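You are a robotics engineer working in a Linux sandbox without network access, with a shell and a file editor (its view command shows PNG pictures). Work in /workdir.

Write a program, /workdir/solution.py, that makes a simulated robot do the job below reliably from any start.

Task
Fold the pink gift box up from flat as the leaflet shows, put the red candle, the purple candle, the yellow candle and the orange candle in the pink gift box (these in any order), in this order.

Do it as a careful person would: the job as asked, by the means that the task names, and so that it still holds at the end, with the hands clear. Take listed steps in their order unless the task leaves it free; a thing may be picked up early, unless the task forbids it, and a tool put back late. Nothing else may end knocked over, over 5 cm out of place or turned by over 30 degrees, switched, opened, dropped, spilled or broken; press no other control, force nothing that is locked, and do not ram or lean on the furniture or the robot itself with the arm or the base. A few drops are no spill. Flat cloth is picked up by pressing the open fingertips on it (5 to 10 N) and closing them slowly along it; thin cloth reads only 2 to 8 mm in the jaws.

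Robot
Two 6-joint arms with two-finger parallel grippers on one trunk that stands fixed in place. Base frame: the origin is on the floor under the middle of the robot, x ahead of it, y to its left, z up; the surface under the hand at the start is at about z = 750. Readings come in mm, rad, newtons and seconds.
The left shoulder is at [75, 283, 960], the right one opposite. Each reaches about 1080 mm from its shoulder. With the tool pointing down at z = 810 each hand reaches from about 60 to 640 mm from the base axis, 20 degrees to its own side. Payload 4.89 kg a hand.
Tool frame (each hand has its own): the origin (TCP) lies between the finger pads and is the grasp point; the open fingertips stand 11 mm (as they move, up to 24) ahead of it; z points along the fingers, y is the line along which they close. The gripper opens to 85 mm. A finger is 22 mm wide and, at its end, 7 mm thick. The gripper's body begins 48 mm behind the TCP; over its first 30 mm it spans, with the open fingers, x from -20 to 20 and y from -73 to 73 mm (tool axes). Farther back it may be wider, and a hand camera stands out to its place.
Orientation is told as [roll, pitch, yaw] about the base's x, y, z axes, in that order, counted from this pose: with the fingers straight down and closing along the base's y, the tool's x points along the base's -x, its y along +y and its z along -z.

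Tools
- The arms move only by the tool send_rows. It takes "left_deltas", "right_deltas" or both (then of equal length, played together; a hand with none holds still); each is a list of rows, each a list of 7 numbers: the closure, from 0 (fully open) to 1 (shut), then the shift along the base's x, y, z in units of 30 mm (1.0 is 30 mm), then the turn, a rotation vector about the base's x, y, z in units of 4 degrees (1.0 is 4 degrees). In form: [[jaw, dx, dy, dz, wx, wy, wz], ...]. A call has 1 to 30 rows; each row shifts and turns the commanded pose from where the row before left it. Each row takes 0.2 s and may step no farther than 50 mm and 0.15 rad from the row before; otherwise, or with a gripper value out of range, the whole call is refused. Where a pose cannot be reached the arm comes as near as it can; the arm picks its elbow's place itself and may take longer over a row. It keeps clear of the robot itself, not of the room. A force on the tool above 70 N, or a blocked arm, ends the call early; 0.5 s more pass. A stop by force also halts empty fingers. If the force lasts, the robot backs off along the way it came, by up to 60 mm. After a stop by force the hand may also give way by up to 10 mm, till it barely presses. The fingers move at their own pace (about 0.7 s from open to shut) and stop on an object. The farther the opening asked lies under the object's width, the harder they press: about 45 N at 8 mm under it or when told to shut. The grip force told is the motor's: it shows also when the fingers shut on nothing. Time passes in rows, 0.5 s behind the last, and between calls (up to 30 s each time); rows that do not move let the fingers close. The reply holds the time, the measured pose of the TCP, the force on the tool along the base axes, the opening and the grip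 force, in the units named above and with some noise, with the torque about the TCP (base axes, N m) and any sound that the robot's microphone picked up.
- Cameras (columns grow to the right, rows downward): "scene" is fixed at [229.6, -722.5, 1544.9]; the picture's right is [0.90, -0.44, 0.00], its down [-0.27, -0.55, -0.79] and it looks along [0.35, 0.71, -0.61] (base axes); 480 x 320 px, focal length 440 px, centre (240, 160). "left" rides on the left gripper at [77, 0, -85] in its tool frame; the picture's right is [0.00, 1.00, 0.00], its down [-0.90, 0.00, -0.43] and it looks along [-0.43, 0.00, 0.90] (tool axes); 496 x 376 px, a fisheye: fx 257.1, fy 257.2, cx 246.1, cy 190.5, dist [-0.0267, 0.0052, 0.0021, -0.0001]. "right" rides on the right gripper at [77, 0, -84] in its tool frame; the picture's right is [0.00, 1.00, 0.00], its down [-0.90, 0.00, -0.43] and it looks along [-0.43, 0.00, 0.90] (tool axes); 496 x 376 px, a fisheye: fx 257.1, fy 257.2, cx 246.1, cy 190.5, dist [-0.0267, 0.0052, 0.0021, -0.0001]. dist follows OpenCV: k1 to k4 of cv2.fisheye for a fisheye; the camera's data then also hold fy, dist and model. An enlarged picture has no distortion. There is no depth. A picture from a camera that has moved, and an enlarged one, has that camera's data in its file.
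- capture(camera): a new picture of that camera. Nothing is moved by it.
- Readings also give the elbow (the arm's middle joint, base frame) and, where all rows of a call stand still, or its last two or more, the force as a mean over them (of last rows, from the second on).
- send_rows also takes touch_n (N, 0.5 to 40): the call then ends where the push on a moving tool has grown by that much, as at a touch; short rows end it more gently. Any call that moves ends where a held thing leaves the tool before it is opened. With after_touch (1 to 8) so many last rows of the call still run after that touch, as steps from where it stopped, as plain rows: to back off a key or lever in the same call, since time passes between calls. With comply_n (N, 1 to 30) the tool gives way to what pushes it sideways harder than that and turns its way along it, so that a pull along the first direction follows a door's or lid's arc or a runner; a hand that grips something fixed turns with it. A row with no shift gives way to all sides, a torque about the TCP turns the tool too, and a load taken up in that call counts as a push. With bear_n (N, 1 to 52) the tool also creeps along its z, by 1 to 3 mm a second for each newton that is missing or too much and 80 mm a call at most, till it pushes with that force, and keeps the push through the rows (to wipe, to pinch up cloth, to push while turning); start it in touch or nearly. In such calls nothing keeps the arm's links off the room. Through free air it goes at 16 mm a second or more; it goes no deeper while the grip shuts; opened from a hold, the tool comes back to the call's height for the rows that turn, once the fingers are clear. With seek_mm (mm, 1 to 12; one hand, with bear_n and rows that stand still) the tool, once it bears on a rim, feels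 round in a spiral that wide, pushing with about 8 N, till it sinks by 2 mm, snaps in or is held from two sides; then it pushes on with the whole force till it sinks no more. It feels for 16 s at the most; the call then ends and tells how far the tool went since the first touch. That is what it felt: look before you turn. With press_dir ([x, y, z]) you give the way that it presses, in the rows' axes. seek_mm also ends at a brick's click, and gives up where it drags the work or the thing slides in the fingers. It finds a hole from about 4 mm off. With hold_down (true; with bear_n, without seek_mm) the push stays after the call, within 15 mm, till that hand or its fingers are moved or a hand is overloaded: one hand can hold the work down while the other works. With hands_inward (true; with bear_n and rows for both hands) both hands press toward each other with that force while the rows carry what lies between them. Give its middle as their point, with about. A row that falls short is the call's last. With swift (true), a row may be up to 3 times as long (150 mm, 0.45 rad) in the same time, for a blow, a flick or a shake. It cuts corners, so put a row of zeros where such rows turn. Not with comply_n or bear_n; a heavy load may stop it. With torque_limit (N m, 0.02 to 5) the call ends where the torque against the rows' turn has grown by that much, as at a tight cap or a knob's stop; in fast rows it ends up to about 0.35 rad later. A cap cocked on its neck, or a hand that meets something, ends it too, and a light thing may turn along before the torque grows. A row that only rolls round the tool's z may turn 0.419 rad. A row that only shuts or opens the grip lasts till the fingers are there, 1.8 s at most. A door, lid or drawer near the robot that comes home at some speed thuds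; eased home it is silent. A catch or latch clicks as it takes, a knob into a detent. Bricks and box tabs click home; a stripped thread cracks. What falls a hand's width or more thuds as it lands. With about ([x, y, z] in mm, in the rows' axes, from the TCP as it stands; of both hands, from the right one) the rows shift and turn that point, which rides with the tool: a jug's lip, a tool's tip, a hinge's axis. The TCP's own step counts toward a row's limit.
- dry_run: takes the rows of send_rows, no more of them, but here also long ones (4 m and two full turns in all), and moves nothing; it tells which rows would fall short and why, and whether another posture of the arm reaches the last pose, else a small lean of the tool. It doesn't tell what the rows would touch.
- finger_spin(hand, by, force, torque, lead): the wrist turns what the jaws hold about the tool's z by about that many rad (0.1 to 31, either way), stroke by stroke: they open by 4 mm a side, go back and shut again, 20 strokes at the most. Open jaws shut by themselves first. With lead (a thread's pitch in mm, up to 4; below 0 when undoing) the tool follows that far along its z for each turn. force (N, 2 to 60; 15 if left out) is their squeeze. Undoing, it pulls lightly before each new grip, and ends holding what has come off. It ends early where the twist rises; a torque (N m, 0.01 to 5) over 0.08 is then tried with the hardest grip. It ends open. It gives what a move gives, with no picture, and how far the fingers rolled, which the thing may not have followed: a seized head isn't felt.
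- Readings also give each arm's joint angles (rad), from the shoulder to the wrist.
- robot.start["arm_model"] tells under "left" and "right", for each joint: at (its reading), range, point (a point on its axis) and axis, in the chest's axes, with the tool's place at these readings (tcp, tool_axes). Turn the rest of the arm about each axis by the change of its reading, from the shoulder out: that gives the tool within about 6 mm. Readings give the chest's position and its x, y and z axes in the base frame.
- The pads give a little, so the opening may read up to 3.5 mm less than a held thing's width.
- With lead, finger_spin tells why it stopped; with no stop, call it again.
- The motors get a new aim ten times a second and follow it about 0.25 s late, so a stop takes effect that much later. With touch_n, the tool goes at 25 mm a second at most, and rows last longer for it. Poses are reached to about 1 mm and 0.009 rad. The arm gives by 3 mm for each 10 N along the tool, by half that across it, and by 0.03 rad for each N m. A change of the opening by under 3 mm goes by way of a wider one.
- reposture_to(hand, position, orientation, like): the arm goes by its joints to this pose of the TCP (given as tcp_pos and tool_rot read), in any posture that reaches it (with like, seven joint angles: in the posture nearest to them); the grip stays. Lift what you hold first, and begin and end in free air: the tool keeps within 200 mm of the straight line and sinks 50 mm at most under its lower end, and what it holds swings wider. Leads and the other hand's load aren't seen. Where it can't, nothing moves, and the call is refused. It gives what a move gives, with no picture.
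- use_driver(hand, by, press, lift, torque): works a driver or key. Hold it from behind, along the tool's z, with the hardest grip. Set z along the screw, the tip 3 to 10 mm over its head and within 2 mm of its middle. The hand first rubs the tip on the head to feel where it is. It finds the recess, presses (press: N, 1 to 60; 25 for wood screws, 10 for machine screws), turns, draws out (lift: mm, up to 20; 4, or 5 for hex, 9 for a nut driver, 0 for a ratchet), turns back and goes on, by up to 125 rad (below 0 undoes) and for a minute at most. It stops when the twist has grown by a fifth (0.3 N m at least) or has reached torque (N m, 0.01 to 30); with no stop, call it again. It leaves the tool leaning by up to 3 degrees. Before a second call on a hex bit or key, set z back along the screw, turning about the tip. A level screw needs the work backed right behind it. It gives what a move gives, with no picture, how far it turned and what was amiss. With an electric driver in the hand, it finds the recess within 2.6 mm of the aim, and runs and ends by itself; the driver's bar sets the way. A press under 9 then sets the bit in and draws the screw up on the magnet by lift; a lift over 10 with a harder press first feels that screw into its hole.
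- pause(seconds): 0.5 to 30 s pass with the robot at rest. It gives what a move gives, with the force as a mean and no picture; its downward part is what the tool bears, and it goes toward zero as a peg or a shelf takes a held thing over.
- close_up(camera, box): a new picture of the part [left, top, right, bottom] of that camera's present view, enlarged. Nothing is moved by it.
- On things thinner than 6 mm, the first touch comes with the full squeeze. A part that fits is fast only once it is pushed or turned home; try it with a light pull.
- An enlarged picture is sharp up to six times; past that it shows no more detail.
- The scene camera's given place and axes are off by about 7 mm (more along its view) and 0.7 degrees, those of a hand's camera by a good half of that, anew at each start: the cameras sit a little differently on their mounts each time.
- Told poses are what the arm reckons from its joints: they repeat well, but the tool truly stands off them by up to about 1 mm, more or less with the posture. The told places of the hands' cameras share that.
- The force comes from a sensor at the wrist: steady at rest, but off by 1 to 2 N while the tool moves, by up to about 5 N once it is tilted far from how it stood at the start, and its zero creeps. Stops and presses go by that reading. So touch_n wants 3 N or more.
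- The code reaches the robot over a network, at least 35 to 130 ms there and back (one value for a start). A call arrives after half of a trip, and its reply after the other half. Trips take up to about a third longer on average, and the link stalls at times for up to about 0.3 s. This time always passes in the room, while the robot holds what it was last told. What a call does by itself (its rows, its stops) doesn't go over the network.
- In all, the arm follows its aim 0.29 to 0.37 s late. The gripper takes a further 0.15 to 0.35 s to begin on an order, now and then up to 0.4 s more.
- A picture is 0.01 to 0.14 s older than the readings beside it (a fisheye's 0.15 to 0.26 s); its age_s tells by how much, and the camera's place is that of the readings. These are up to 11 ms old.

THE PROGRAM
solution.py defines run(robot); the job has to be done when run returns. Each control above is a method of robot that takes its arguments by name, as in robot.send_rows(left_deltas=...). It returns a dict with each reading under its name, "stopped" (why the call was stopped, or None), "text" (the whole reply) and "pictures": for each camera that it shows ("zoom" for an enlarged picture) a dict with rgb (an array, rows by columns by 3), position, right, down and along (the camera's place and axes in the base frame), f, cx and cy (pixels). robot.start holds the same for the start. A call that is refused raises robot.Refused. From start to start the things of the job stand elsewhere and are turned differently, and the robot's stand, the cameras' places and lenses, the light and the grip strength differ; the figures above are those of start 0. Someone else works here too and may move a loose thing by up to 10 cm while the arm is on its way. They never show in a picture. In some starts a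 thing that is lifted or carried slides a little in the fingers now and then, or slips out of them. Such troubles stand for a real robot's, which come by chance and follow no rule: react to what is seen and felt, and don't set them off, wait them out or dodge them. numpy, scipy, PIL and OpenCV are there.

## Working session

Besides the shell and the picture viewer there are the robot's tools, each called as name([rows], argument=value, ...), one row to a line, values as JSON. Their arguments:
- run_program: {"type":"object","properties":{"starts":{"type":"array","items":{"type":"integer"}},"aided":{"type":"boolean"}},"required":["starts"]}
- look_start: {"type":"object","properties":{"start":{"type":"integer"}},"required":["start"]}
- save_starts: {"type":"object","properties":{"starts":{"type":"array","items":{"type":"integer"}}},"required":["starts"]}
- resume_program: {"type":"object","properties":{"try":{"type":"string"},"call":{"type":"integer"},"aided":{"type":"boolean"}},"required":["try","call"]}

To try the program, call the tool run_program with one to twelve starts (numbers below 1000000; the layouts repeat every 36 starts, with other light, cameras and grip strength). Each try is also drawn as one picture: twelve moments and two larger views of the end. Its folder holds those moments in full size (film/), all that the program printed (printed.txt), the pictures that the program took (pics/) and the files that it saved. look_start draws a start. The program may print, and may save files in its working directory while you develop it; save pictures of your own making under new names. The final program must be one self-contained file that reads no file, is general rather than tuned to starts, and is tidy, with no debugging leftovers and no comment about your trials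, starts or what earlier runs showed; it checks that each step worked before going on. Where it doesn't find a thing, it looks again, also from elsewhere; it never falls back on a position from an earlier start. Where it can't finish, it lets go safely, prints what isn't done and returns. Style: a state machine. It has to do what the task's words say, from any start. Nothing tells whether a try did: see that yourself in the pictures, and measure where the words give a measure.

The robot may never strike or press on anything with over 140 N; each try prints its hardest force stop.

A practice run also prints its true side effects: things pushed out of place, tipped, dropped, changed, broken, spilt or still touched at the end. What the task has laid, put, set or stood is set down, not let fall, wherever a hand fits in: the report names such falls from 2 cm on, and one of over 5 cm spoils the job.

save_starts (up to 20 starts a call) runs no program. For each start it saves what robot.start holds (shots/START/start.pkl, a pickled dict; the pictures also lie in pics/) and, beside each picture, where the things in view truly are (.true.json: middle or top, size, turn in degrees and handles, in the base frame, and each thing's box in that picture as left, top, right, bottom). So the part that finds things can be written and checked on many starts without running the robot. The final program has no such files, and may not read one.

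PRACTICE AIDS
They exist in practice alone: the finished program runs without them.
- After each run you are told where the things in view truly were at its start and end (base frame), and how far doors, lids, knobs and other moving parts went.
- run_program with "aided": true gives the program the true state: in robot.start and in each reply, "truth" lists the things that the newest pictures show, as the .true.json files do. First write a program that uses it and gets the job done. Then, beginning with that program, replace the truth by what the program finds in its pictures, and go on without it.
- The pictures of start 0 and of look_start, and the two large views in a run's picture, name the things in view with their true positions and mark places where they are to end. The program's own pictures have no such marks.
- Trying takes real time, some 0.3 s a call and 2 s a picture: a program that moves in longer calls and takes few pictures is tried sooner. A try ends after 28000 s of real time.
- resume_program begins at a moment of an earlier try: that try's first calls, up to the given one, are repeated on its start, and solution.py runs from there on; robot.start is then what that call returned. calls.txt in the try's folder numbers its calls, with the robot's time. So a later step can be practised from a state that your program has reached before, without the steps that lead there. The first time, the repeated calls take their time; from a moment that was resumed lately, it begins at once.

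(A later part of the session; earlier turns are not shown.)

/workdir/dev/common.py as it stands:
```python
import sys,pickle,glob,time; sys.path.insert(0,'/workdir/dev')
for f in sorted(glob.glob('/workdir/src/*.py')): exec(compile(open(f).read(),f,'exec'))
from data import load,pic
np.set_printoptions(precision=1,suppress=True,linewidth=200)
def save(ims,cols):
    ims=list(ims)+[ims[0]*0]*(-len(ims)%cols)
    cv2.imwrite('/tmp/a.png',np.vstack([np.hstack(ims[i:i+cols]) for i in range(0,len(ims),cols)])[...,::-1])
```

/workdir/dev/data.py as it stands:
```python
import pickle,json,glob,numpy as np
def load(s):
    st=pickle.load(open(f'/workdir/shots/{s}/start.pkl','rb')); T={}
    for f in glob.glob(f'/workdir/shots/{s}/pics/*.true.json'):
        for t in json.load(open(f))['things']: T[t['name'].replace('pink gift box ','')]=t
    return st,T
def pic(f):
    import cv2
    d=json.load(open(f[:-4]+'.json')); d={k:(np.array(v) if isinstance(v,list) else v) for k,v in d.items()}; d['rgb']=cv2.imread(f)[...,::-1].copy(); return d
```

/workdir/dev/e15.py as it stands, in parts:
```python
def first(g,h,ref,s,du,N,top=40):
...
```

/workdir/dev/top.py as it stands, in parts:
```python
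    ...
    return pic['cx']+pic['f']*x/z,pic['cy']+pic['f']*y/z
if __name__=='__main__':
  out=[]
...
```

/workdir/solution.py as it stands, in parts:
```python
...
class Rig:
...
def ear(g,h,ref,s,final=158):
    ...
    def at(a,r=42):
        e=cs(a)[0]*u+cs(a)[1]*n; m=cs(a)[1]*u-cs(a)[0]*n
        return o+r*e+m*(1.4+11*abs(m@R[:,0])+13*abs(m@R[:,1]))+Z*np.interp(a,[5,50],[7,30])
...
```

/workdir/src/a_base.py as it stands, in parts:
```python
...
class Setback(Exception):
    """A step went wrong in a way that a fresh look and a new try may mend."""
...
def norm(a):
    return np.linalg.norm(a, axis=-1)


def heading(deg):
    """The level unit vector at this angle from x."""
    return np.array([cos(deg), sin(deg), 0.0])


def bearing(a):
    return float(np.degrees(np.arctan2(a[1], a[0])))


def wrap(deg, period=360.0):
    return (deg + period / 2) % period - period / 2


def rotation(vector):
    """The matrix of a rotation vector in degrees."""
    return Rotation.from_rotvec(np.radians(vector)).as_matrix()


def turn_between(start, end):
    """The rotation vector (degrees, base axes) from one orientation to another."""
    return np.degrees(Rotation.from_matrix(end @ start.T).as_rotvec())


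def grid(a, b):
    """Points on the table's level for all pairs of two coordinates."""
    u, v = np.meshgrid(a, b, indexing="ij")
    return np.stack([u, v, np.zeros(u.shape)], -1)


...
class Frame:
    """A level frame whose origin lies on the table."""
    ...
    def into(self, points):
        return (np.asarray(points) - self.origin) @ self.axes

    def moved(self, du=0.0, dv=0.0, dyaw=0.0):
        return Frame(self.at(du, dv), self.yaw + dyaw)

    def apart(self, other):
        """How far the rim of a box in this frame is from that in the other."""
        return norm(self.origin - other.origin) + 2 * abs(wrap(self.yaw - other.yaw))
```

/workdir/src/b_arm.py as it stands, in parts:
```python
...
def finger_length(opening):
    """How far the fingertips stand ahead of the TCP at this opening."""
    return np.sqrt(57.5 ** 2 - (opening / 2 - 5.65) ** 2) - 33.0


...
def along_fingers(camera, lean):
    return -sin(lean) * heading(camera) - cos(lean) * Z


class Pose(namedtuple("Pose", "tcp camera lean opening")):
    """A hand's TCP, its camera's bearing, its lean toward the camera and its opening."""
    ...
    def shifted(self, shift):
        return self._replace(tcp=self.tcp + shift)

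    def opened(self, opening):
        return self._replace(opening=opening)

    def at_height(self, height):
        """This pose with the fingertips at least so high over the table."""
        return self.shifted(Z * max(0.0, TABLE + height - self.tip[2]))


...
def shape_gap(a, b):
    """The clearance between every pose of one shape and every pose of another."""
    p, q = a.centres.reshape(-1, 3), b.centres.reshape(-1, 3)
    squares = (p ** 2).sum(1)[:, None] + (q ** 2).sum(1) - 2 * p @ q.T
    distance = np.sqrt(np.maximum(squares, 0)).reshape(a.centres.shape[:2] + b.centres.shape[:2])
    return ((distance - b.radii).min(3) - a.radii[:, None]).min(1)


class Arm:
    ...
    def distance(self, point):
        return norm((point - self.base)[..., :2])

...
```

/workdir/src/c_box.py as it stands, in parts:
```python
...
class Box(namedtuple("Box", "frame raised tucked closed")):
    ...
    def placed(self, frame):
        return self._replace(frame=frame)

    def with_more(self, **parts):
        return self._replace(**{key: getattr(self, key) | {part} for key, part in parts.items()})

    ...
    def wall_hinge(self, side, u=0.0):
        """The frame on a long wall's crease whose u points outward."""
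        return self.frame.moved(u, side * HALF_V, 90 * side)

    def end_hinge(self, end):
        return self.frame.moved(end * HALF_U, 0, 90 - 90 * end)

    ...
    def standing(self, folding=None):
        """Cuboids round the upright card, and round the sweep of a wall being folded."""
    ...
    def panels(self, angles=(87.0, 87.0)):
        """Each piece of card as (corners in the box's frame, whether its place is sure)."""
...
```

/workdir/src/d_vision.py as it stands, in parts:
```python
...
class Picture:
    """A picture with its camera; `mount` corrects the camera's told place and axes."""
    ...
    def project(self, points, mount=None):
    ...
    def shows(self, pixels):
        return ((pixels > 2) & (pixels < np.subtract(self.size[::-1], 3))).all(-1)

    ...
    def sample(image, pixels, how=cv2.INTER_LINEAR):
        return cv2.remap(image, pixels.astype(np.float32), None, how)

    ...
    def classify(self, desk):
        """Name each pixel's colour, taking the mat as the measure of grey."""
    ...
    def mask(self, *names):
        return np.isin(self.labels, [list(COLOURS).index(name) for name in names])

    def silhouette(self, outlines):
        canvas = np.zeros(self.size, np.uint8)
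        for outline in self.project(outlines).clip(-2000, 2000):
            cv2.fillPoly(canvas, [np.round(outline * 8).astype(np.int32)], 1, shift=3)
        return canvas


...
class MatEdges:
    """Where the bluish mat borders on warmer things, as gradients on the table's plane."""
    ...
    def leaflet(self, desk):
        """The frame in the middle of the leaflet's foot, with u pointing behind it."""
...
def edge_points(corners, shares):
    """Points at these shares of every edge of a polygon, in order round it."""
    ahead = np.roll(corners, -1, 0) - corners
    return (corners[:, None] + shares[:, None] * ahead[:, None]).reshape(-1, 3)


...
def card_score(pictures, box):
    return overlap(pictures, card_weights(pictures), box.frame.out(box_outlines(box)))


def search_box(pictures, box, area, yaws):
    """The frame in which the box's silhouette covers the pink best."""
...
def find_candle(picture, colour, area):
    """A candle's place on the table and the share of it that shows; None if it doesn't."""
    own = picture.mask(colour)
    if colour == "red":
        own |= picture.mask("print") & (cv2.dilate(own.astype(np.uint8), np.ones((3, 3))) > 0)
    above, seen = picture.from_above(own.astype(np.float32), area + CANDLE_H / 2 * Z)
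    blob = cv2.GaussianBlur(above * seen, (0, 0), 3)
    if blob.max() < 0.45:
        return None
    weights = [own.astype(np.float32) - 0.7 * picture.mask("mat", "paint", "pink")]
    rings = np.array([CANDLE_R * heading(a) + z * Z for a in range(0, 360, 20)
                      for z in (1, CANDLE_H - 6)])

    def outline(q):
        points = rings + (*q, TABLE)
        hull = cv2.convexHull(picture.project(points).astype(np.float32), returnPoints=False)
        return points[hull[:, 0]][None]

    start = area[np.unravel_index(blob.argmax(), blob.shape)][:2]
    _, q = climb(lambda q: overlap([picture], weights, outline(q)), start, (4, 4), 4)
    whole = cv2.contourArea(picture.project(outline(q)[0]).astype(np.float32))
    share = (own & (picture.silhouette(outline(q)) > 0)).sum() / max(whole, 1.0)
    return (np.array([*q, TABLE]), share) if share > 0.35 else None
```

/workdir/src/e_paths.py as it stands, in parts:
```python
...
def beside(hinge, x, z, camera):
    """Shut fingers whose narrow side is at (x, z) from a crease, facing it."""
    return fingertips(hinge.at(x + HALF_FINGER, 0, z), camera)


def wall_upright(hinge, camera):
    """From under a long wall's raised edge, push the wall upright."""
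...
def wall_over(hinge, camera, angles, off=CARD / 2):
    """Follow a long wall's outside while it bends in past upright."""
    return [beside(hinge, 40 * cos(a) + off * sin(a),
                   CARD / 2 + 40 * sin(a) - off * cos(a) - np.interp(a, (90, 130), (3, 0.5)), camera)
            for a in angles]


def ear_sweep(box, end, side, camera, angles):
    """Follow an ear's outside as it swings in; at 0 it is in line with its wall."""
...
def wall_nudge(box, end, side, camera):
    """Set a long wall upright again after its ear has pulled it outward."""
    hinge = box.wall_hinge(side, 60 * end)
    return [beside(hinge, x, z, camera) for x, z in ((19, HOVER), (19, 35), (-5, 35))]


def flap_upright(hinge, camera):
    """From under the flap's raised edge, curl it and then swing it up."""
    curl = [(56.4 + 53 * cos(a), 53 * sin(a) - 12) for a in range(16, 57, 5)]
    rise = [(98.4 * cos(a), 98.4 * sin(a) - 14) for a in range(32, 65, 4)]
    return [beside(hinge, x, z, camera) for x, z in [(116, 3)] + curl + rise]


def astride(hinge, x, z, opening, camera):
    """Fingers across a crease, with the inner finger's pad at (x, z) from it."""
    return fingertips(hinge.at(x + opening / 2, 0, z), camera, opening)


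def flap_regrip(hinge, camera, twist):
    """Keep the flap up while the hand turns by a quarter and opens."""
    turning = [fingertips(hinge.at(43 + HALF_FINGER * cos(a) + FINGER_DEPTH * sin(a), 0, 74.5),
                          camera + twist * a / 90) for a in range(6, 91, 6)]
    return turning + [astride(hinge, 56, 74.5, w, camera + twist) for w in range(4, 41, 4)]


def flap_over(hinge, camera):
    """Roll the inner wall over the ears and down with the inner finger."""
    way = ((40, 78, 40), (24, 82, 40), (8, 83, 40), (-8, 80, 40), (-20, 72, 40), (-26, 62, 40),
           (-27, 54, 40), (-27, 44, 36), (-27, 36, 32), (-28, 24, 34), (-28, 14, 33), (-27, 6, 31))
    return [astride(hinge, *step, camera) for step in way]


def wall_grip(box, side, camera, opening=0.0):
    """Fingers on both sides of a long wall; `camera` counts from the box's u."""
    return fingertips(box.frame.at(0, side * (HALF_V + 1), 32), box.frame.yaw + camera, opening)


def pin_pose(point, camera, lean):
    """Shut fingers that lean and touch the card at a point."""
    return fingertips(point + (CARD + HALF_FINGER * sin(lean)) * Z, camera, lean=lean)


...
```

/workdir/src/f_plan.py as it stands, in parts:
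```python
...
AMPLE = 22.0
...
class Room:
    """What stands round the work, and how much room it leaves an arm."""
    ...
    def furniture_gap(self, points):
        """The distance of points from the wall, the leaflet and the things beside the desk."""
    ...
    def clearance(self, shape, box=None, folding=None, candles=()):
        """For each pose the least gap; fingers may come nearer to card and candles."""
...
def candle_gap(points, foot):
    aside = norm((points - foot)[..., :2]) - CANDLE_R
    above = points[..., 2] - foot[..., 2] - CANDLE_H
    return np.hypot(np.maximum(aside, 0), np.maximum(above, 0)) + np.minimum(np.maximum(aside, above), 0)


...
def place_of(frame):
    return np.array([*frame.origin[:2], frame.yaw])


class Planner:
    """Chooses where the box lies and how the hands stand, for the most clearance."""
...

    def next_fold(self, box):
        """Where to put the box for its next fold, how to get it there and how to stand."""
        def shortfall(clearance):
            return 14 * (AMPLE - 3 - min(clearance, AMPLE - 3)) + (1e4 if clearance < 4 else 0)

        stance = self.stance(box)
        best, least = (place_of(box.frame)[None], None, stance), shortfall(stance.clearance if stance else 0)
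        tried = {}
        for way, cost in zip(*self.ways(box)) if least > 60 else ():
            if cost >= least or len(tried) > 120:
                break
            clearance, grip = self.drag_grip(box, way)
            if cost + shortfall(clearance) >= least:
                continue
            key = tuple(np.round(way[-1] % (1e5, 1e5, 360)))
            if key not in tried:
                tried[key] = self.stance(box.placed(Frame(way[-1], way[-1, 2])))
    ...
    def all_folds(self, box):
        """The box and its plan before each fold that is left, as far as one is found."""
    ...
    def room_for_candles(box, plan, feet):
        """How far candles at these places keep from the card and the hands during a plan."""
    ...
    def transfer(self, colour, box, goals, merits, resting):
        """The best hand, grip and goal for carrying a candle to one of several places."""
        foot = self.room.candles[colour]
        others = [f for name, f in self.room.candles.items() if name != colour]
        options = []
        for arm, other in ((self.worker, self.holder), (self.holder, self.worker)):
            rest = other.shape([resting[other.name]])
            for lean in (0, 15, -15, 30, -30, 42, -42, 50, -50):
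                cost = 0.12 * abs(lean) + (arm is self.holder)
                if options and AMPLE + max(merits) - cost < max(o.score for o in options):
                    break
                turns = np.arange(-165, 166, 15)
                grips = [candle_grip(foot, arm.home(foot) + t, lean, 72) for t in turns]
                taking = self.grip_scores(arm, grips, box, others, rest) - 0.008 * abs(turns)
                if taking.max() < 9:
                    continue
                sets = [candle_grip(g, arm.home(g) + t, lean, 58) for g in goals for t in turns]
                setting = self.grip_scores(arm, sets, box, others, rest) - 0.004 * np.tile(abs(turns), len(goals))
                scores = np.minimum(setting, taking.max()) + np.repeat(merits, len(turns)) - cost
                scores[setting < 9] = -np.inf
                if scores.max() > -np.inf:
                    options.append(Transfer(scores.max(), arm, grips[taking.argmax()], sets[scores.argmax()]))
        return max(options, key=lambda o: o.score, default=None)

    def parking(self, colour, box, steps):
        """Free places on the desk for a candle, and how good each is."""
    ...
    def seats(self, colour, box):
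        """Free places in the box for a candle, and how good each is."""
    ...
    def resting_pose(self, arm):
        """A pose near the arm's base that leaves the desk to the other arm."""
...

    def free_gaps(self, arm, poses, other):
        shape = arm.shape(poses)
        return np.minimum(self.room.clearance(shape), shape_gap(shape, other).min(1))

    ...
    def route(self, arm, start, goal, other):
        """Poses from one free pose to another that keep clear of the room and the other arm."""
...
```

```bash
cd /workdir; cat > src/g_hands.py <<'E'
# ------------------------------------------------------------------ motion

class Hands:
    """Moves the hands by rows and keeps track of the aim that each was last given."""

    def __init__(self, robot):
        self.robot, self.reply = robot, robot.start
        self.aim, self.axes, self.zero = {}, {}, {}
        self.gripping = dict.fromkeys(HANDS, False)
        self.clicks = 0
        for hand in HANDS:
            self.adopt(hand, self.width(hand))

    def width(self, hand):
        return float(np.clip(self.reply[hand + "_gripper_width"], 0, 85))

    def position(self, hand):
        return np.array(self.reply[hand + "_tcp_pos"], float)

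    def force(self, hand):
        """The force on a hand, counted from when it last rested free."""
        reading = self.reply.get(hand + "_mean force", self.reply[hand + "_ft_force"])
        return np.array(reading, float) - self.zero.get(hand, 0.0)

    def adopt(self, hand, opening):
        """Take the measured pose as the aim."""
        turned = Rotation.from_euler("xyz", self.reply[hand + "_tool_rot"]).as_matrix()
        axes = self.axes[hand] = turned @ np.diag([-1.0, 1.0, -1.0])
        self.aim[hand] = Pose(self.position(hand), bearing(axes[:, 0]),
                              -np.degrees(np.arcsin(axes[2, 0])), opening)

    def settle(self, hand):
        """At rest in free air: note where the hand really is and what its sensor reads."""
        self.adopt(hand, self.aim[hand].opening)
        self.zero[hand] = self.force(hand) + self.zero.get(hand, 0.0)

    def take(self, reply):
        self.clicks += str(reply.get("heard") or "").count("click")
        if "left_tcp_pos" in reply:
            self.reply = reply
        return reply

    def move(self, hand, poses, step=40.0, rest=0, **options):
        """Go through the poses; gives why the robot stopped on the way, or None."""
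        rows, tcp, axes = [], self.aim[hand].tcp, self.axes[hand]
        for pose in poses:
            shift, turn = pose.tcp - tcp, turn_between(axes, pose.axes)
            count = int(max(norm(shift) / step, norm(turn) / 8.2) - 1e-6) + 1
            closure = 1.0 if self.gripping[hand] else 1 - pose.opening / 85
            rows += [[closure, *(shift / count / 30), *(turn / count / 4)]] * count
            tcp, axes = pose.tcp, pose.axes
        rows = np.array(rows + [[rows[-1][0], 0, 0, 0, 0, 0, 0]] * rest)
        self.aim[hand], self.axes[hand] = poses[-1], axes
        for part in np.array_split(rows, (len(rows) + 29) // 30):
            reply = self.take(self.robot.send_rows(**{hand + "_deltas": part.tolist()}, **options))
            if reply["stopped"]:
                for each in HANDS:
                    self.adopt(each, self.aim[each].opening)
                return reply["stopped"]
        if norm(self.position(hand) - tcp) > 25:
            self.adopt(hand, self.aim[hand].opening)
            return "fell short"
        return None

    def go(self, hand, poses, **how):
        """A move that has to get to its end."""
        stop = self.move(hand, poses, **how)
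        if stop:
            raise Setback("%s hand: %s" % (hand, stop))

    def shift(self, hand, shift, **how):
        self.go(hand, [self.aim[hand].shifted(shift)], **how)

    def load(self, hand, wanted, tolerance, steps=5):
        """Move the aim until the force on the hand is the wanted one; tells if it is."""
        for _ in range(steps):
            missing = wanted - self.force(hand)
            if norm(missing) < tolerance:
                return True
            self.shift(hand, -missing / STIFFNESS, step=2, rest=3)
        return norm(wanted - self.force(hand)) < 2 * tolerance

    def grip(self, hand, opening):
        """Shut the fingers on something that is about this wide; gives the width read."""
        self.gripping[hand] = True
        self.move(hand, [self.aim[hand].opened(opening)], rest=2)
        return self.width(hand)

    def release(self, hand, opening):
        self.gripping[hand] = False
        self.move(hand, [self.aim[hand].opened(opening)], rest=2)

    def wait(self, seconds):
        self.take(self.robot.pause(seconds=seconds))

    def picture(self, camera):
        return self.take(self.robot.capture(camera=camera))["pictures"][camera]


E
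cat > src/h_job.py <<'E'
# ------------------------------------------------------------------ the job

PIN_FORCE, BRACE = 38.0, 9.0
CREASE_TIME = 6.0
VIEW_HEIGHT = 230.0
MAX_SETBACKS, MAX_STATES = 14, 260


class Job:
    """A state machine: each state is a method that gives the next state, or None at the end."""

    def __init__(self, robot):
        self.robot = robot
        self.hands = Hands(robot)
        self.pictures = [Picture(p) for p in robot.start["pictures"].values()]
        edges = MatEdges(self.pictures)
        desk = edges.desk()
        self.room = Room(desk, edges.leaflet(desk))
        middle = desk.at(200, -DESK_WIDTH / 2)
        self.worker, self.holder = sorted((Arm(hand, robot.start) for hand in HANDS),
                                          key=lambda arm: arm.distance(middle))
        self.planner = Planner(self.room, self.worker, self.holder)
        self.resting = {arm.name: self.planner.resting_pose(arm) for arm in (self.worker, self.holder)}
        self.mounts = {}
        self.box = Box(Frame(middle, desk.yaw + 90), frozenset(), frozenset(), frozenset())
        self.angles = {}
        self.steps = []
        self.pressing = None
        self.in_hand = None
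        self.packed = set()
        self.shifts = self.setbacks = 0

    def run(self):
        state = self.survey
        for _ in range(MAX_STATES):
            try:
                state = state()
            except (Setback, self.robot.Refused) as trouble:
                print("setback in %s: %s" % (state.__name__, trouble))
                self.setbacks += 1
                state = self.recover
            if state is None or self.setbacks > MAX_SETBACKS:
                break
        self.finish()

    # -------------------------------------------------------------- getting about and looking

    def other_shape(self, arm):
        other = self.holder if arm is self.worker else self.worker
        return other.shape([self.hands.aim[other.name]])

    def travel(self, arm, goal, rest=0):
        """Lift a hand clear of the work and take it to a pose in free air."""
        start = self.hands.aim[arm.name].at_height(HOVER)
        poses = [start] + self.planner.route(arm, start, goal, self.other_shape(arm))
        self.hands.go(arm.name, poses, rest=rest)

    def withdraw(self, arm):
        if arm is self.holder:
            self.pressing = None
        if norm(self.hands.aim[arm.name].tcp - self.resting[arm.name].tcp) > 20:
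            self.travel(arm, self.resting[arm.name])

    def snap(self, camera):
        """A new picture; the candles that it shows are noted."""
        picture = Picture(self.hands.picture(camera), self.mounts.get(camera, np.zeros(6)))
        self.note_candles(picture.classify(self.room.desk))
        return picture

    def note_candles(self, picture):
        area = self.room.area()
        for colour in CANDLES:
            known = self.room.candles.get(colour)
            found = find_candle(picture, colour, area)
            if found is None:
                if known is not None and picture.shows_empty(known):
                    del self.room.candles[colour]
                continue
            foot, share = found
            slant = norm((foot - picture.position)[:2]) / (picture.position[2] - TABLE)
            if known is None or norm(foot - known) > 22 or (share > 0.6 and slant < 1.0):
                self.room.candles[colour] = foot

    def view(self, arm, point, cameras, height=VIEW_HEIGHT, avoid=None):
        """Take a hand over a point, with the camera on the first of these sides that suits."""
        other = self.other_shape(arm) if avoid is None else avoid
        self.travel(arm, self.planner.view(arm, point, cameras, height, other), rest=2)

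    def box_cameras(self):
        """Camera bearings for a look at the box, the handiest first."""
        now = self.hands.aim[self.worker.name].camera
        home = self.worker.home(self.box.frame.origin)
        return sorted(self.box.frame.yaw + np.arange(0, 360, 45),
                      key=lambda c: abs(wrap(c - now)) + 0.5 * abs(wrap(c - home))
                      + 110 * abs(cos(c - self.box.frame.yaw)))

    def locate(self, pictures, box, calibrate=False):
        """The box as these pictures show it, and its walls' angles; None if they don't."""
        area = self.room.area()
        area[self.room.leaflet.into(area)[..., 0] > -5] = self.room.desk.at(-900)
        yaws = box.frame.yaw + (np.arange(-30, 31, 15) if box.raised else np.arange(-90, 90, 15))
        frame = search_box(pictures, box, area, yaws)
        if frame is None:
            return None
        frame, angles, mount, agreeing = fit_box(pictures, box.placed(frame), calibrate)
        if agreeing < 30 * len(pictures) ** 0.5:
            return None
        if calibrate:
            self.mounts[self.worker.name] = mount
        return box.placed(frame), angles

    def look_at_box(self, *guesses, go_there=True):
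        """Find the box, in whichever of these states it is; looks from elsewhere if need be."""
        cameras = self.box_cameras()
        for attempt in range(4):
            if go_there or attempt:
                self.view(self.worker, self.box.frame.origin, np.roll(cameras, -2 * attempt),
                          VIEW_HEIGHT + 30 * attempt)
            pictures = [self.snap(self.worker.name)]
            found = list(filter(None, (self.locate(pictures, guess) for guess in guesses)))
            if found:
                self.box, self.angles = max(found, key=lambda f: card_score(pictures, f[0]))
                if norm(self.box.frame.origin - guesses[0].frame.origin) < 40 or attempt:
                    return
        raise Setback("the box is not to be seen")

    # -------------------------------------------------------------- states: finding and planning

    def survey(self):
        """Find the leaflet, the blank and the candles, and learn how the worker's camera sits."""
        self.withdraw(self.holder)
        desk, pictures = self.room.desk, []
        middle = desk.at(190, -DESK_WIDTH / 2)
        sides = sorted((desk.yaw + 90, desk.yaw - 90),
                       key=lambda c: abs(wrap(c - self.hands.aim[self.worker.name].camera)))
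        for camera, height in ((sides[0], 270), (desk.yaw + 180, 170), (sides[1], 270)):
            self.view(self.worker, middle + 50 * heading(camera) * (height > 200), [camera], height)
            pictures.append(Picture(self.hands.picture(self.worker.name)).classify(desk))
        self.room.leaflet = MatEdges(self.pictures + pictures).leaflet(desk)
        found = self.locate(pictures, self.box, calibrate=True)
        if found is None:
            raise Setback("the blank is not to be seen")
        self.box, self.angles = found
        for picture in pictures:
            self.note_candles(picture)
        return self.decide

    def look(self):
        self.withdraw(self.holder)
        self.look_at_box(self.box)
        return self.decide

    def search(self):
        """Look round the desk for candles whose place is not known."""
        desk = self.room.desk
        self.snap("scene")
        for u, v in ((150, -160), (150, -600), (330, -160), (330, -600), (200, -370)):
            if len(self.room.candles) < len(CANDLES):
                point = desk.at(u, v)
                arm, other = sorted((self.worker, self.holder), key=lambda a: a.distance(point))
                self.withdraw(other)
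                self.view(arm, point, arm.home(point) + np.array([0, 90, -90]), 260)
                self.snap(arm.name)
        lost = [colour for colour in CANDLES if colour not in self.room.candles]
        if lost:
            raise Setback("cannot find the %s candle" % lost[0])
        return self.decide

    def in_the_way(self, box, plan):
        return [colour for colour, foot in self.room.candles.items()
                if self.planner.room_for_candles(box, plan, foot[None])[0] < 6]

    def decide(self):
        """Plan the folds that are left and choose what comes first."""
        if len(self.room.candles) < len(CANDLES) and self.setbacks < MAX_SETBACKS // 2:
            return self.search
        if len(self.box.closed) == 2:
            return self.pack
        plan = self.planner.next_fold(self.box, restless=self.shifts < 3)
        if plan is None:
            raise Setback("no place from which to fold")
        self.steps = [(self.box, plan)]
        if self.in_the_way(self.box, plan):
            return self.clear
        if len(plan.way) > 1:
            self.shifts += 1
            return self.drag if self.box.raised else self.slide
        return self.pin

    def clear(self):
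        """Stand a candle that is in the way of the next fold aside."""
        box, plan = self.steps[0]
        steps = self.steps + self.planner.all_folds(plan.after)
        colour = self.in_the_way(box, plan)[0]
        self.carry(colour, lambda: self.planner.parking(colour, box, steps))
        return self.look

    # -------------------------------------------------------------- states: moving the box

    def slide(self):
        """Press on the flat blank and draw it along; it follows by a little over a half."""
        hand, way = self.worker.name, self.steps[0][1].way
        shift = np.append(way[-1, :2] - way[0, :2], 0)
        stroke = shift * min(1 / 0.6, 190 / norm(shift))
        point = self.box.frame.origin - 0.2 * stroke
        pose = pin_pose(point, self.worker.home(point), 0)
        self.press(self.worker, pose, 15)
        self.hands.shift(hand, stroke, step=10)
        self.hands.shift(hand, 30 * Z)
        self.box = self.box.placed(Frame(way[-1], way[-1, 2]))
        return self.look

    def drag(self):
        """Take the box by a raised wall and slide it round on the table."""
        hand, plan = self.worker.name, self.steps[0][1]
        side, camera = plan.grip
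        grip = wall_grip(self.box, side, camera, 40)
        self.travel(self.worker, grip.at_height(HOVER))
        self.hands.go(hand, [grip], step=12, touch_n=8)
        self.hands.go(hand, [wall_grip(self.box, side, camera, 0)], rest=3)
        if self.hands.grip(hand, 0) < 0.8:
            raise Setback("the wall is not between the fingers")
        boxes = [self.box.placed(Frame(place, place[2])) for place in plan.way]
        stop = self.hands.move(hand, [wall_grip(box, side, camera) for box in boxes], step=20)
        held = self.hands.aim[hand]
        self.box = min(boxes, key=lambda box: abs(wrap(box.frame.yaw + camera - held.camera))
                       + norm(wall_grip(box, side, camera).tcp - held.tcp))
        self.hands.release(hand, 30)
        self.hands.shift(hand, 50 * Z, step=20)
        if stop:
            raise Setback("the box did not get to its place: " + stop)
        return self.look

    # -------------------------------------------------------------- states: folding

    def press(self, arm, pose, force):
        """Set shut fingers on the card and press it on the table."""
        hand = arm.name
        self.travel(arm, pose.at_height(HOVER))
        self.hands.go(hand, [pose.shifted(5 * Z)], step=12, rest=3)
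        self.hands.settle(hand)
        self.hands.go(hand, [pose.shifted(-0.7 * force / STIFFNESS * Z)], step=3, rest=3)
        if not self.hands.load(hand, force * Z, 3):
            raise Setback("the %s hand finds no support under the card" % hand)

    def brace(self, sideways=0 * X):
        """Keep the holder's press up, and lean it against the worker's push."""
        self.pressing = sideways + PIN_FORCE * Z
        self.hands.load(self.holder.name, self.pressing, 2.5)

    def pin(self):
        """Pin the box with the holder and make sure that it still lies as planned."""
        planned, plan = self.steps[0]
        pin = plan.stance.pin
        coming = self.holder.shape([pin, pin.at_height(HOVER), pin.at_height(2 * HOVER)])
        self.view(self.worker, planned.frame.origin, self.box_cameras(), avoid=coming)
        self.press(self.holder, pin, PIN_FORCE)
        self.look_at_box(planned, go_there=False)
        if self.box.frame.apart(planned.frame) > 9 or self.in_the_way(planned, plan):
            return self.look
        self.shifts = 0
        kind, end = plan.stance.part
        if kind == "wall":
            return self.fold_wall
        return self.fold_flap if {(end, 1), (end, -1)} <= self.box.tucked else self.fold_ears

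    def stroke(self, poses, **how):
        """A folding stroke.  Card that springs off the fingers stops the robot; then it goes on."""
        hand = self.worker.name
        for _ in range(4):
            stop = self.hands.move(hand, poses, **how)
            if stop is None:
                return
            if "left the tool" not in stop:
                break
            self.hands.load(self.holder.name, self.pressing, 3)
            tcp, width = self.hands.position(hand), self.hands.width(hand)
            nearest = np.argmin([norm(p.tcp - tcp) + 0.3 * abs(p.opening - width) for p in poses])
            poses = poses[min(nearest + 1, len(poses) - 1):]
        raise Setback("a stroke was stopped: " + stop)

    def lift_edge(self, hinge, length, camera, force, radius, angle, hold):
        """Push on a flat panel's edge and take it up by friction, so that it stays ajar."""
        hand, inward = self.worker.name, -hinge.u
        self.travel(self.worker, beside(hinge, length + 7, HOVER, camera))
        self.hands.go(hand, [beside(hinge, length + 7, 6, camera)], step=15, rest=3)
        self.hands.settle(hand)
        self.hands.go(hand, [beside(hinge, length + 7, -1.2, camera)], step=2, rest=3)
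        for _ in range(3):
            if self.hands.force(hand)[2] < 2:
                self.hands.shift(hand, -1.1 * Z, rest=3)
        self.hands.shift(hand, 8.5 * inward + Z * (self.hands.force(hand)[2] - 2.5) / STIFFNESS,
                         step=2, rest=3)
        self.hands.load(hand, -force * inward + 2 * Z, 1 + force / 12)
        start = self.hands.aim[hand]

        def arc(a, r=radius):
            return start.shifted((radius - r * cos(a)) * inward + r * sin(a) * Z)

        self.stroke([arc(a) for a in range(4, angle + 1, 4)], rest=hold)
        self.stroke([arc(36, radius + 28)], step=10)

    def fold_wall(self):
        """Raise a long wall and bend it in far enough to stay upright."""
        stance, hand = self.steps[0][1].stance, self.worker.name
        side, (camera, lift_u, bend_u) = stance.part[1], stance.choices
        lifting, hinge = self.box.wall_hinge(side, lift_u), self.box.wall_hinge(side, bend_u)
        self.brace(-BRACE * hinge.u)
        self.lift_edge(lifting, WALL, camera, 19, WALL - 19 / 2.9, 44, 5)
        upright = wall_upright(hinge, camera)
        self.stroke([beside(hinge, 60, 40, camera), upright[0]], step=15, rest=1)
        self.hands.settle(hand)
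        self.stroke(upright)
        self.stroke(wall_over(hinge, camera, range(96, 157, 6)), step=6, rest=2)
        self.hands.wait(CREASE_TIME)
        self.stroke(wall_over(hinge, camera, range(156, 70, -15), off=3.4), step=12)
        before, after = self.box, self.box.with_more(raised=side)
        self.look_at_box(after, before)
        if side not in self.box.raised or self.angles[side] < 72:
            self.box = self.box._replace(raised=before.raised)
            raise Setback("the long wall does not stand")
        return self.unpin

    def fold_ears(self):
        """Turn both ears of an end in, and set their walls upright again."""
        stance = self.steps[0][1].stance
        end, before = stance.part[1], self.box
        self.brace()
        for side, camera in zip(SIGNS, stance.choices):
            sweep = ear_sweep(before, end, side, camera, range(-40, 151, 10))
            self.travel(self.worker, sweep[0].at_height(HOVER))
            self.stroke(sweep[:1], step=15)
            self.stroke(sweep[1:], rest=1)
            self.hands.wait(CREASE_TIME)
            self.stroke(ear_sweep(before, end, side, camera, (135, 120, 105, 90)))
            over, outside, against = wall_nudge(before, end, side, camera)
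            self.travel(self.worker, over)
            self.stroke([outside, against], step=12, rest=3)
            self.stroke([outside], step=20)
        sets = [{(end, side) for side in sides} for sides in (SIGNS, (1,), (-1,), ())]
        others = {ear for ear in before.tucked if ear[0] != end}
        self.look_at_box(*(before._replace(tucked=frozenset(ears | others)) for ears in sets))
        if not sets[0] <= self.box.tucked:
            raise Setback("an ear is not turned in")
        return self.fold_flap

    def fold_flap(self):
        """Raise the end wall, roll its inner half over the ears and lock its tabs."""
        stance, hand = self.steps[0][1].stance, self.worker.name
        end, (camera, twist) = stance.part[1], stance.choices[2]
        hinge = self.box.end_hinge(end)
        self.brace()
        self.lift_edge(hinge, FLAP, camera, 8, 52, 48, 8)
        upright = flap_upright(hinge, camera)
        self.stroke(upright[:1], step=15, rest=1)
        self.hands.settle(hand)
        self.stroke(upright[1:] + flap_regrip(hinge, camera, twist))
        camera += twist
        self.stroke(flap_over(hinge, camera), step=4, rest=1)
        clicks = self.hands.clicks
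        for _ in range(2):
            pinch = [astride(hinge, 2 - width, 5.5, width, camera) for width in (26, 22, 18, 14, 10)]
            self.stroke(pinch + [pinch[-1].opened(0)], rest=3)
            self.stroke([astride(hinge, -13.4, 6, 20, camera)], rest=2)
            self.stroke([astride(hinge, -13.4, 72, 20, camera)], step=20)
            self.stroke([astride(hinge, -5, 66, 0, camera)], rest=3)
            self.stroke([astride(hinge, -5, 48, 0, camera)], step=2, rest=4)
            self.stroke([astride(hinge, -5, HOVER, 0, camera)], step=15)
            if self.hands.clicks > clicks:
                break
            self.stroke([astride(hinge, -44, HOVER, 60, camera)], rest=2)
            self.stroke([astride(hinge, -44, 30, 60, camera), flap_over(hinge, camera)[-1]], step=6)
        self.look_at_box(self.box.with_more(closed=end), self.box)
        if end not in self.box.closed:
            raise Setback("the end wall is not locked")
        return self.unpin

    def unpin(self):
        self.hands.shift(self.holder.name, 25 * Z, step=10)
        self.withdraw(self.holder)
        return self.decide

    # -------------------------------------------------------------- states: the candles

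    def take_candle(self, colour, targets):
        """Grip a candle; gives the plan for carrying it."""
        for _ in range(4):
            planned = self.room.candles[colour]
            goals, merits = targets()
            transfer = self.planner.transfer(colour, self.box, goals, merits, self.resting)
            if transfer is None:
                raise Setback("no way to carry the %s candle" % colour)
            arm, hand = transfer.arm, transfer.arm.name
            self.withdraw(self.holder if arm is self.worker else self.worker)
            self.travel(arm, transfer.grip.shifted(HOVER * Z), rest=2)
            self.hands.settle(hand)
            for height, slack in ((38, 14), (0, 14)):
                found = find_candle(self.snap(hand), colour, self.room.area())
                if found is None:
                    self.room.candles.pop(colour, None)
                    raise Setback("the %s candle is gone" % colour)
                self.room.candles[colour] = found[0]
                if norm(found[0] - planned) > slack:
                    break
                grip = transfer.grip.shifted(found[0] - planned)
                self.hands.go(hand, [grip.at_height(self.hands.aim[hand].tip[2] - TABLE)])
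                self.hands.go(hand, [grip.shifted(height * Z)], step=10, rest=2,
                              **({} if height else {"touch_n": 8}))
            else:
                if not 34 < self.hands.grip(hand, 2 * CANDLE_R) < 56:
                    raise Setback("the %s candle is not in the fingers" % colour)
                self.in_hand = (arm, colour, self.hands.aim[hand])
                return transfer
        raise Setback("the %s candle does not stay put" % colour)

    def set_down(self, arm, pose):
        """Lower a held candle till it stands, and let it go."""
        hand = arm.name
        stop = (self.hands.move(hand, [pose.shifted(7 * Z)], step=5, touch_n=5)
                or self.hands.move(hand, [pose.shifted(-6 * Z)], step=1.5, touch_n=4))
        if self.hands.width(hand) < 30:
            raise Setback("the candle slipped out")
        if stop is None or self.hands.position(hand)[2] - pose.tcp[2] > 20:
            raise Setback("the candle does not stand where it should")
        self.hands.release(hand, self.hands.width(hand) + 10)
        self.in_hand = None
        self.hands.shift(hand, HOVER * Z, step=20)

    def carry(self, colour, targets):
        """Take a candle to the best of the places that `targets` gives."""
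        self.packed.discard(colour)
        transfer = self.take_candle(colour, targets)
        arm, goal = transfer.arm, transfer.goal.opened(2 * CANDLE_R)
        start = self.hands.aim[arm.name]
        poses = [start.shifted(70 * Z)]
        poses += self.planner.route(arm, poses[0], goal.shifted(70 * Z), self.other_shape(arm))
        self.hands.go(arm.name, self.planner.kept_low(arm, poses, self.box, colour, self.other_shape(arm)),
                      step=25, rest=1)
        self.set_down(arm, goal)
        self.room.candles[colour] = Frame(goal.tcp + 9.5 * along_fingers(goal.camera, goal.lean), 0).origin

    def inside(self, colour):
        u, v, _ = abs(self.box.frame.into(self.room.candles[colour]))
        return u < HALF_U - 25 and v < HALF_V - 15

    def pack(self):
        """Put the next candle in the box; one that is too far for that is first brought nearer."""
        self.packed = {colour for colour in self.packed if colour in self.room.candles and self.inside(colour)}
        left = [colour for colour in self.room.candles if colour not in self.packed]
        if not left:
            return None
        colour = min(left, key=lambda c: norm(self.room.candles[c] - self.box.frame.origin))
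        if self.planner.transfer(colour, self.box, *self.planner.seats(colour, self.box), self.resting):
            self.carry(colour, lambda: self.planner.seats(colour, self.box))
            self.packed.add(colour)
        else:
            self.carry(colour, lambda: self.planner.parking(colour, self.box, []))
        return self.look

    # -------------------------------------------------------------- states: trouble and the end

    def let_go(self):
        """Put back a candle that is still held, open the fingers and lift both hands."""
        if self.in_hand:
            (arm, colour, taken), self.in_hand = self.in_hand, None
            if self.hands.width(arm.name) > 30:
                self.travel(arm, taken.shifted(70 * Z))
                self.set_down(arm, taken)
            else:
                self.room.candles.pop(colour, None)
        for hand in HANDS:
            if self.hands.gripping[hand]:
                self.hands.release(hand, min(self.hands.width(hand) + 20, 85))
        for arm in (self.worker, self.holder):
            self.hands.move(arm.name, [self.hands.aim[arm.name].at_height(HOVER + 40)], step=12)

    def recover(self):
        self.let_go()
        return self.look if self.mounts else self.survey

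    def finish(self):
        """Take the hands away and tell what isn't done."""
        try:
            self.let_go()
            for arm in (self.holder, self.worker):
                self.withdraw(arm)
        except (Setback, self.robot.Refused) as trouble:
            print("the hands could not be taken back:", trouble)
        undone = ["the box is not folded"] * (len(self.box.closed) < 2)
        undone += ["the %s candle is not in the box" % c for c in CANDLES if c not in self.packed]
        print("not done: " + "; ".join(undone) if undone else "done")


def run(robot):
    Job(robot).run()
E
python - <<'E'
p='/workdir/src/f_plan.py'; s=open(p).read()
s=s.replace("def next_fold(self, box):","def next_fold(self, box, restless=True):")
s=s.replace("if least > 60 else ():","if least > (60 if restless else 1e4) else ():")
s=s.replace('''    def free_gaps(self''','''    def kept_low(self, arm, poses, box, colour, other):
        """A carrying route, lowered wherever nothing stands under it."""
        others = [f for name, f in self.room.candles.items() if name != colour]
        low = [pose.shifted(-52 * Z) for pose in poses]
        shape, points = arm.shape(low), np.array([pose.tip for pose in low])
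        gaps = [self.room.clearance(shape, box, candles=others), shape_gap(shape, other)[:, 0],
                box.gap(box.standing(), points) - 2 * CANDLE_R]
        gaps += [norm((points - foot)[:, :2]) - 3 * CANDLE_R for foot in others]
        free = np.pad(np.min(gaps, 0) > AMPLE - 3, 1, mode="edge")
        free = free[:-2] & free[1:-1] & free[2:]
        return [down if fits else up for down, up, fits in zip(low, poses, free)]

    def free_gaps(self''')
s=s.replace('''        foot = self.room.candles[colour]
        others = [f for name, f in self.room.candles.items() if name != colour]
        options = []
''','''        foot = self.room.candles[colour]
        others = [f for name, f in self.room.candles.items() if name != colour]
        options = []
        if not len(goals):
            return None
''')
open(p,'w').write(s)
p='/workdir/src/d_vision.py'; s=open(p).read()
s=s.replace('''    def silhouette(self''','''    def shows_empty(self, foot):
        """Whether the place where a candle would stand is in plain view, and bare."""
        pixels = self.project(foot + grid((-8, 0, 8), (-8, 0, 8)) + CANDLE_H / 2 * Z)
        bare = self.sample(self.mask("mat").astype(np.uint8), pixels, cv2.INTER_NEAREST)
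        return bool((self.shows(pixels) & (bare > 0)).all()) and self.data.get("model") == "fisheye"

    def silhouette(self''')
s=s.replace('''    weights = [own.astype(np.float32) - 0.7 * picture.mask("mat", "paint", "pink")]
''','''    weights = [cv2.GaussianBlur(own - 0.7 * picture.mask("mat", "paint", "pink"), (0, 0), 2)]
''')
open(p,'w').write(s)
E
cat > dev/trace.py <<'E'


# ---- development tracing
import time as _time, pickle as _pickle
np.set_printoptions(precision=1, suppress=True, linewidth=220)
_T = {}
def _truth(r):
    for t in r.get('truth') or []: _T[t['name'].replace('pink gift box ', '')] = dict(t, clock=r.get('clock'))
def _ang():
    if 'pink gift box' not in _T: return ''
    sh = lambda n: ''.join(w[0] for w in n.split())
    return ' '.join('%s=%g' % (sh(n), round(t['now'])) for n, t in sorted(_T.items()) if 'now' in t and abs(t['now']) > 1.5)
_LOG = open('log.txt', 'w')
def _log(*a): print(*a, file=_LOG, flush=True)
_take = Hands.take
_N = [0]
def take(self, r):
    _N[0] += 1; _truth(r); out = _take(self, r)
    if 'left_tcp_pos' in r and 'pictures' in r and not r['pictures'] or 'left_tcp_pos' in r:
        import sys; f = sys._getframe(1); names = []
        while f and len(names) < 5:
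            if f.f_code.co_name not in ('move', 'go', 'wrapped', 'run', 'inner', '<module>'): names.append('%s:%d' % (f.f_code.co_name, f.f_lineno))
            f = f.f_back
        w = _J[0].worker.name if _J else 'left'; h = 'right' if w == 'left' else 'left'
        loc = _J[0].box.frame.into(self.position(w)) if _J else ''
        _log('   #%d t%.1f %s' % (_N[0], r['clock'], '<'.join(names[:3])), 'W', loc, self.force(w), 'w%.1f' % self.width(w), 'H', self.force(h), _ang(), r.get('heard') or '', ('STOP ' + r['stopped']) if r.get('stopped') else '')
    for l in (r.get('text') or '').split('\n'):
        if 'out of reach' in l or 'short' in l or 'clear' in l: _log('   !!', l[:250])
    return out
Hands.take = take
_J = []
def _wrap(name):
    fn = getattr(Job, name)
    def wrapped(self, *a, **k):
        if not _J: _J.append(self)
        t = _time.time(); _log('STATE', name, '#%d' % _N[0], 't%.0f' % self.hands.reply['clock'])
        _pickle.dump({k: (tuple(v) if k == 'box' else v) for k, v in dict(box=self.box._replace(frame=place_of(self.box.frame)), desk=place_of(self.room.desk), leaflet=place_of(self.room.leaflet), candles=self.room.candles, mounts=self.mounts, packed=self.packed).items()}, open('state_%d.pkl' % _N[0], 'wb'))
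        r = fn(self, *a, **k)
        if name == 'decide' and self.steps and r.__name__ not in ('pack', 'search'):
            p = self.steps[0][1]; s = p.stance
            _log('  plan', s.part, 'c%.0f' % s.clearance, 'move', p.way[-1] - p.way[0], p.grip, 'pin', self.box.placed(Frame(p.way[-1], p.way[-1, 2])).frame.into(s.pin.tip), 'cam %.0f lean %d' % (wrap(s.pin.camera - p.way[-1, 2]), s.pin.lean), np.round(s.choices[1:] if s.part[0] == 'wall' else []), 'real %.1f' % (_time.time() - t))
        return r
    wrapped.__name__ = name
    setattr(Job, name, wrapped)
for _n in 'survey look search decide clear slide drag pin fold_wall fold_ears fold_flap unpin pack recover finish'.split(): _wrap(_n)
_locate = Job.locate
def locate(self, pictures, box, calibrate=False):
    r = _locate(self, pictures, box, calibrate); b = _T.get('pink gift box')
    if r:
        e = ('err %s %.1f' % (r[0].frame.into(b['centre'])[:2], wrap(b['yaw'] - r[0].frame.yaw, 180))) if b else ''
        _log('  locate', sorted(box.raised), sorted(box.tucked), sorted(box.closed), place_of(r[0].frame), 'ang', np.array(list(r[1].values())), 'n', _A[0], 'score %.0f' % card_score(pictures, r[0]), e, self.mounts[self.worker.name].round(2).tolist() if calibrate else '')
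    else: _log('  locate failed', _A[0])
    return r
Job.locate = locate
_A = [0]; _fit = fit_box
def fit_box(*a, **k):
    r = _fit(*a, **k); _A[0] = r[3]; return r
_note = Job.note_candles
def note_candles(self, picture):
    _note(self, picture)
    _log('  candles', ' '.join('%s%s%s' % (c[0], self.room.desk.into(f)[:2].round(), ('e%.0f' % norm((f - _T[c + ' candle']['centre'])[:2])) if c + ' candle' in _T else '') for c, f in self.room.candles.items()))
Job.note_candles = note_candles
_print = print
def print(*a, **k):
    _print(*a, **k)
    if 'file' not in k: _print('PRINT', *a, file=_LOG, flush=True)
def run(robot):
    _truth(robot.start); t = _time.time(); j = Job(robot); _J.append(j)
    _log('worker', j.worker.name, 'desk', place_of(j.room.desk), 'rest', {h: p.tcp for h, p in j.resting.items()})
    j.run(); print('t', j.hands.reply['clock'], 'real %.0f' % (_time.time() - t))
E
cat > dev/build.sh <<'E'
#!/bin/bash
cd /workdir
if [ "$1" = final ]; then cat src/*.py > solution.py; else cat src/*.py dev/trace.py $@ > solution.py; fi
python -c "import ast;ast.parse(open('solution.py').read())" && wc -l solution.py
E
chmod +x dev/build.sh; dev/build.sh; python -m pyflakes --version 2>&1 | head -1
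```

```text
1760 solution.py
python3.13: No module named pyflakes
```

```bash
cd /workdir; wc -l src/*; cat > dev/mock.py <<'E'
"""Kinematic stand-in for the robot: shakes out logic and planning errors on all layouts."""
exec(open('/workdir/dev/common.py').read())
import traceback
D=pickle.load(open('/workdir/dev/rooms.pkl','rb'))
class Mock:
    class Refused(Exception): pass
    def __init__(s,n):
        s.start,T=load(n); s.desk=Frame(*D[n][:2]); s.leaf=Frame(*D[n][2:]); bt=T['pink gift box']
        s.box=Box(Frame(bt['centre'],bt['yaw']),frozenset(),frozenset(),frozenset())
        s.candles={c:np.array([*T[c+' candle']['centre'][:2],TABLE]) for c in CANDLES}
        s.p={h:np.array(s.start[h+'_tcp_pos'],float) for h in HANDS}; s.R={h:Rotation.from_euler('xyz',s.start[h+'_tool_rot']).as_matrix()@np.diag([-1,1,-1.]) for h in HANDS}
        s.w=dict.fromkeys(HANDS,85.); s.held={}; s.t=0; s.calls=0; s.pics=0; s.arms={h:Arm(h,s.start) for h in HANDS}; s.room=Room(s.desk,s.leaf); s.worst={}; s.states=[]
    def pose(s,h): return Pose(s.p[h],bearing(s.R[h][:,0]),-np.degrees(np.arcsin(s.R[h][2,0])),s.w[h])
    def reply(s,stop=None):
        r=dict(clock=s.t,stopped=stop,text='',heard='click',pictures={})
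        for h in HANDS: r.update({h+'_tcp_pos':s.p[h].copy(),h+'_tool_rot':Rotation.from_matrix(s.R[h]@np.diag([-1,1,-1.])).as_euler('xyz'),h+'_gripper_width':s.w[h],h+'_ft_force':[0,0,0]})
        return r
    def note(s,k,v):
        if v<s.worst.get(k,(1e9,))[0]: s.worst[k]=(round(float(v)),s.states[-1])
    def send_rows(s,touch_n=None,**k):
        (key,rows),=k.items(); h=key.split('_')[0]; assert 1<=len(rows)<=30; s.calls+=1; s.t+=.65; poses=[]; stop=None
        for r in rows:
            r=np.array(r); assert 0<=r[0]<=1 and norm(r[1:4])*30<=50 and norm(r[4:])*4<=8.59,r
            s.p[h]=s.p[h]+r[1:4]*30; s.R[h]=rotation(r[4:]*4)@s.R[h]; w=85*(1-r[0]); s.t+=max(.2,norm(r[1:4])*30/25 if touch_n else 0)
            g=s.p[h]+9.5*s.R[h][:,2]-24*Z
            if w<40 and h not in s.held and s.w[h]>50:
                for c,f in s.candles.items():
                    if norm(g-f)<12: s.held[h]=(c,f-g)
            if h in s.held:
                if w>50: del s.held[h]
                else: w=47.5; s.candles[s.held[h][0]]=g+s.held[h][1]
            s.w[h]=max(w,2.); poses.append(s.pose(h))
            if touch_n and h in s.held and s.candles[s.held[h][0]][2]<TABLE: stop='touch'; break
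        o='left' if h=='right' else 'right'; sh=s.arms[h].shape(poses)
        s.note('arms',shape_gap(sh,s.arms[o].shape([s.pose(o)])).min()); s.note('room',(s.room.furniture_gap(sh.centres)-sh.radii).min()); s.note('reach',sh.reachable.min())
        for c,f in s.candles.items():
            if c!=s.held.get(h,[0])[0] and s.w[h]<45: s.note('candle',(candle_gap(sh.centres,f)-sh.radii).min())
        return s.reply(stop)
    def pause(s,seconds): s.t+=seconds; return s.reply()
    def capture(s,camera):
        s.pics+=1; d=dict(s.start['pictures'][camera])
        if camera!='scene':
            R=s.R[camera]; d.update(position=s.p[camera]+R@[77,0,-85],right=R[:,1],down=R@[-cos(25.5),0,-sin(25.5)],along=R@[-sin(25.5),0,cos(25.5)])
        P=Picture(d); im=np.zeros_like(d['rgb']); im[:]=(175,160,140)
        def poly(c,col,n=30):
            q=P.project(edge_points(np.array(c,float),np.arange(n)/n)).clip(-3000,3000); cv2.fillPoly(im,[(q*8).astype('i4')],col,cv2.LINE_AA,3)
        F,L=s.desk,s.leaf; poly([F.at(0,0),F.at(700,0),F.at(700,-740),F.at(0,-740)],(140,140,143))
        poly([L.at(0,210),L.at(148,210,257),L.at(148,-210,257),L.at(0,-210)],(215,200,180))
        for c,_ in s.box.panels(): poly(s.box.frame.out(c),(230,172,182),8)
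        for c,col in zip(CANDLES,((150,45,50),(110,70,135),(180,135,38),(170,92,47))):
            q=P.project(np.array([s.candles[c]+24*heading(a)+z*Z for a in range(0,360,20) for z in (1,33)])); cv2.fillPoly(im,[cv2.convexHull((q*8).astype('i4'))],col,cv2.LINE_AA,3)
        if camera!='scene':
            for sg in (1,-1):
                w=s.w[camera]/2; z=finger_length(2*w); c=np.array([(11,sg*w,z),(11,sg*(w+13),z),(11,sg*(w+13),-14),(18,sg*65,-64),(20,sg*max(w-22,0),-50),(11,sg*w,-14)]); poly(s.p[camera]+c@s.R[camera].T,(20,20,20),5)
            im[345:]=20
        d['rgb']=im; s.last=im; r=s.reply(); r['pictures']={camera:d}; return r
Hands.load=lambda *a,**k:True
_lab=Job.look_at_box
def lab(self,*g,**k):
    m=self.robot; m.box=g[0].placed(g[0].frame.moved(*np.random.randn(3)*(2,2,1)) if m.states[-2] in('drag','slide') else m.box.frame if abs(wrap(m.box.frame.yaw-g[0].frame.yaw))<90 else m.box.frame.moved(dyaw=180)); return _lab(self,*g,**k)
Job.look_at_box=lab
def wr(name):
    fn=getattr(Job,name)
    def w(self): self.robot.states.append(name); return fn(self)
    w.__name__=name; setattr(Job,name,w)
for n_ in 'survey look search decide clear slide drag pin fold_wall fold_ears fold_flap unpin pack recover finish'.split(): wr(n_)
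if __name__=='__main__':
  for n in map(int,sys.argv[1:]):
    m=Mock(n); t=time.time(); np.random.seed(n)
    try: run(m)
    except Exception: traceback.print_exc()
    ab=dict(search='S',clear='C',slide='L',drag='D',pin='p',fold_wall='w',fold_ears='e',fold_flap='f',pack='k',recover='R')
    print(n,''.join(ab.get(x,'') for x in m.states),'t%.0f calls %d pics %d real %.0f'%(m.t,m.calls,m.pics,time.time()-t),' '.join('%s %d@%s'%(k,*v) for k,v in m.worst.items() if v[0]<(1 if k=='reach' else 15)),flush=True)
E
export OMP_NUM_THREADS=1 OPENBLAS_NUM_THREADS=1; (python dev/mock.py 3 > /tmp/o1 2>&1 & python dev/mock.py 2 >/tmp/o2 2>&1; wait); tail -20 /tmp/o1 /tmp/o2
```

```text
  112 src/a_base.py
  123 src/b_arm.py
   85 src/c_box.py
  286 src/d_vision.py
   87 src/e_paths.py
  403 src/f_plan.py
   99 src/g_hands.py
  495 src/h_job.py
 1690 totaltail: option used in invalid context -- 2
```

```bash
cd /workdir; cat /tmp/o1 /tmp/o2 | cut -c1-250 | tail -40
```

```text
done
3 pwpwCDpefDpefkkkkk t547 calls 207 pics 30 real 52 arms -4@unpin room 9@fold_flap
done
2 CLpwDpwpefDpefkkkkk t571 calls 215 pics 31 real 43 
```

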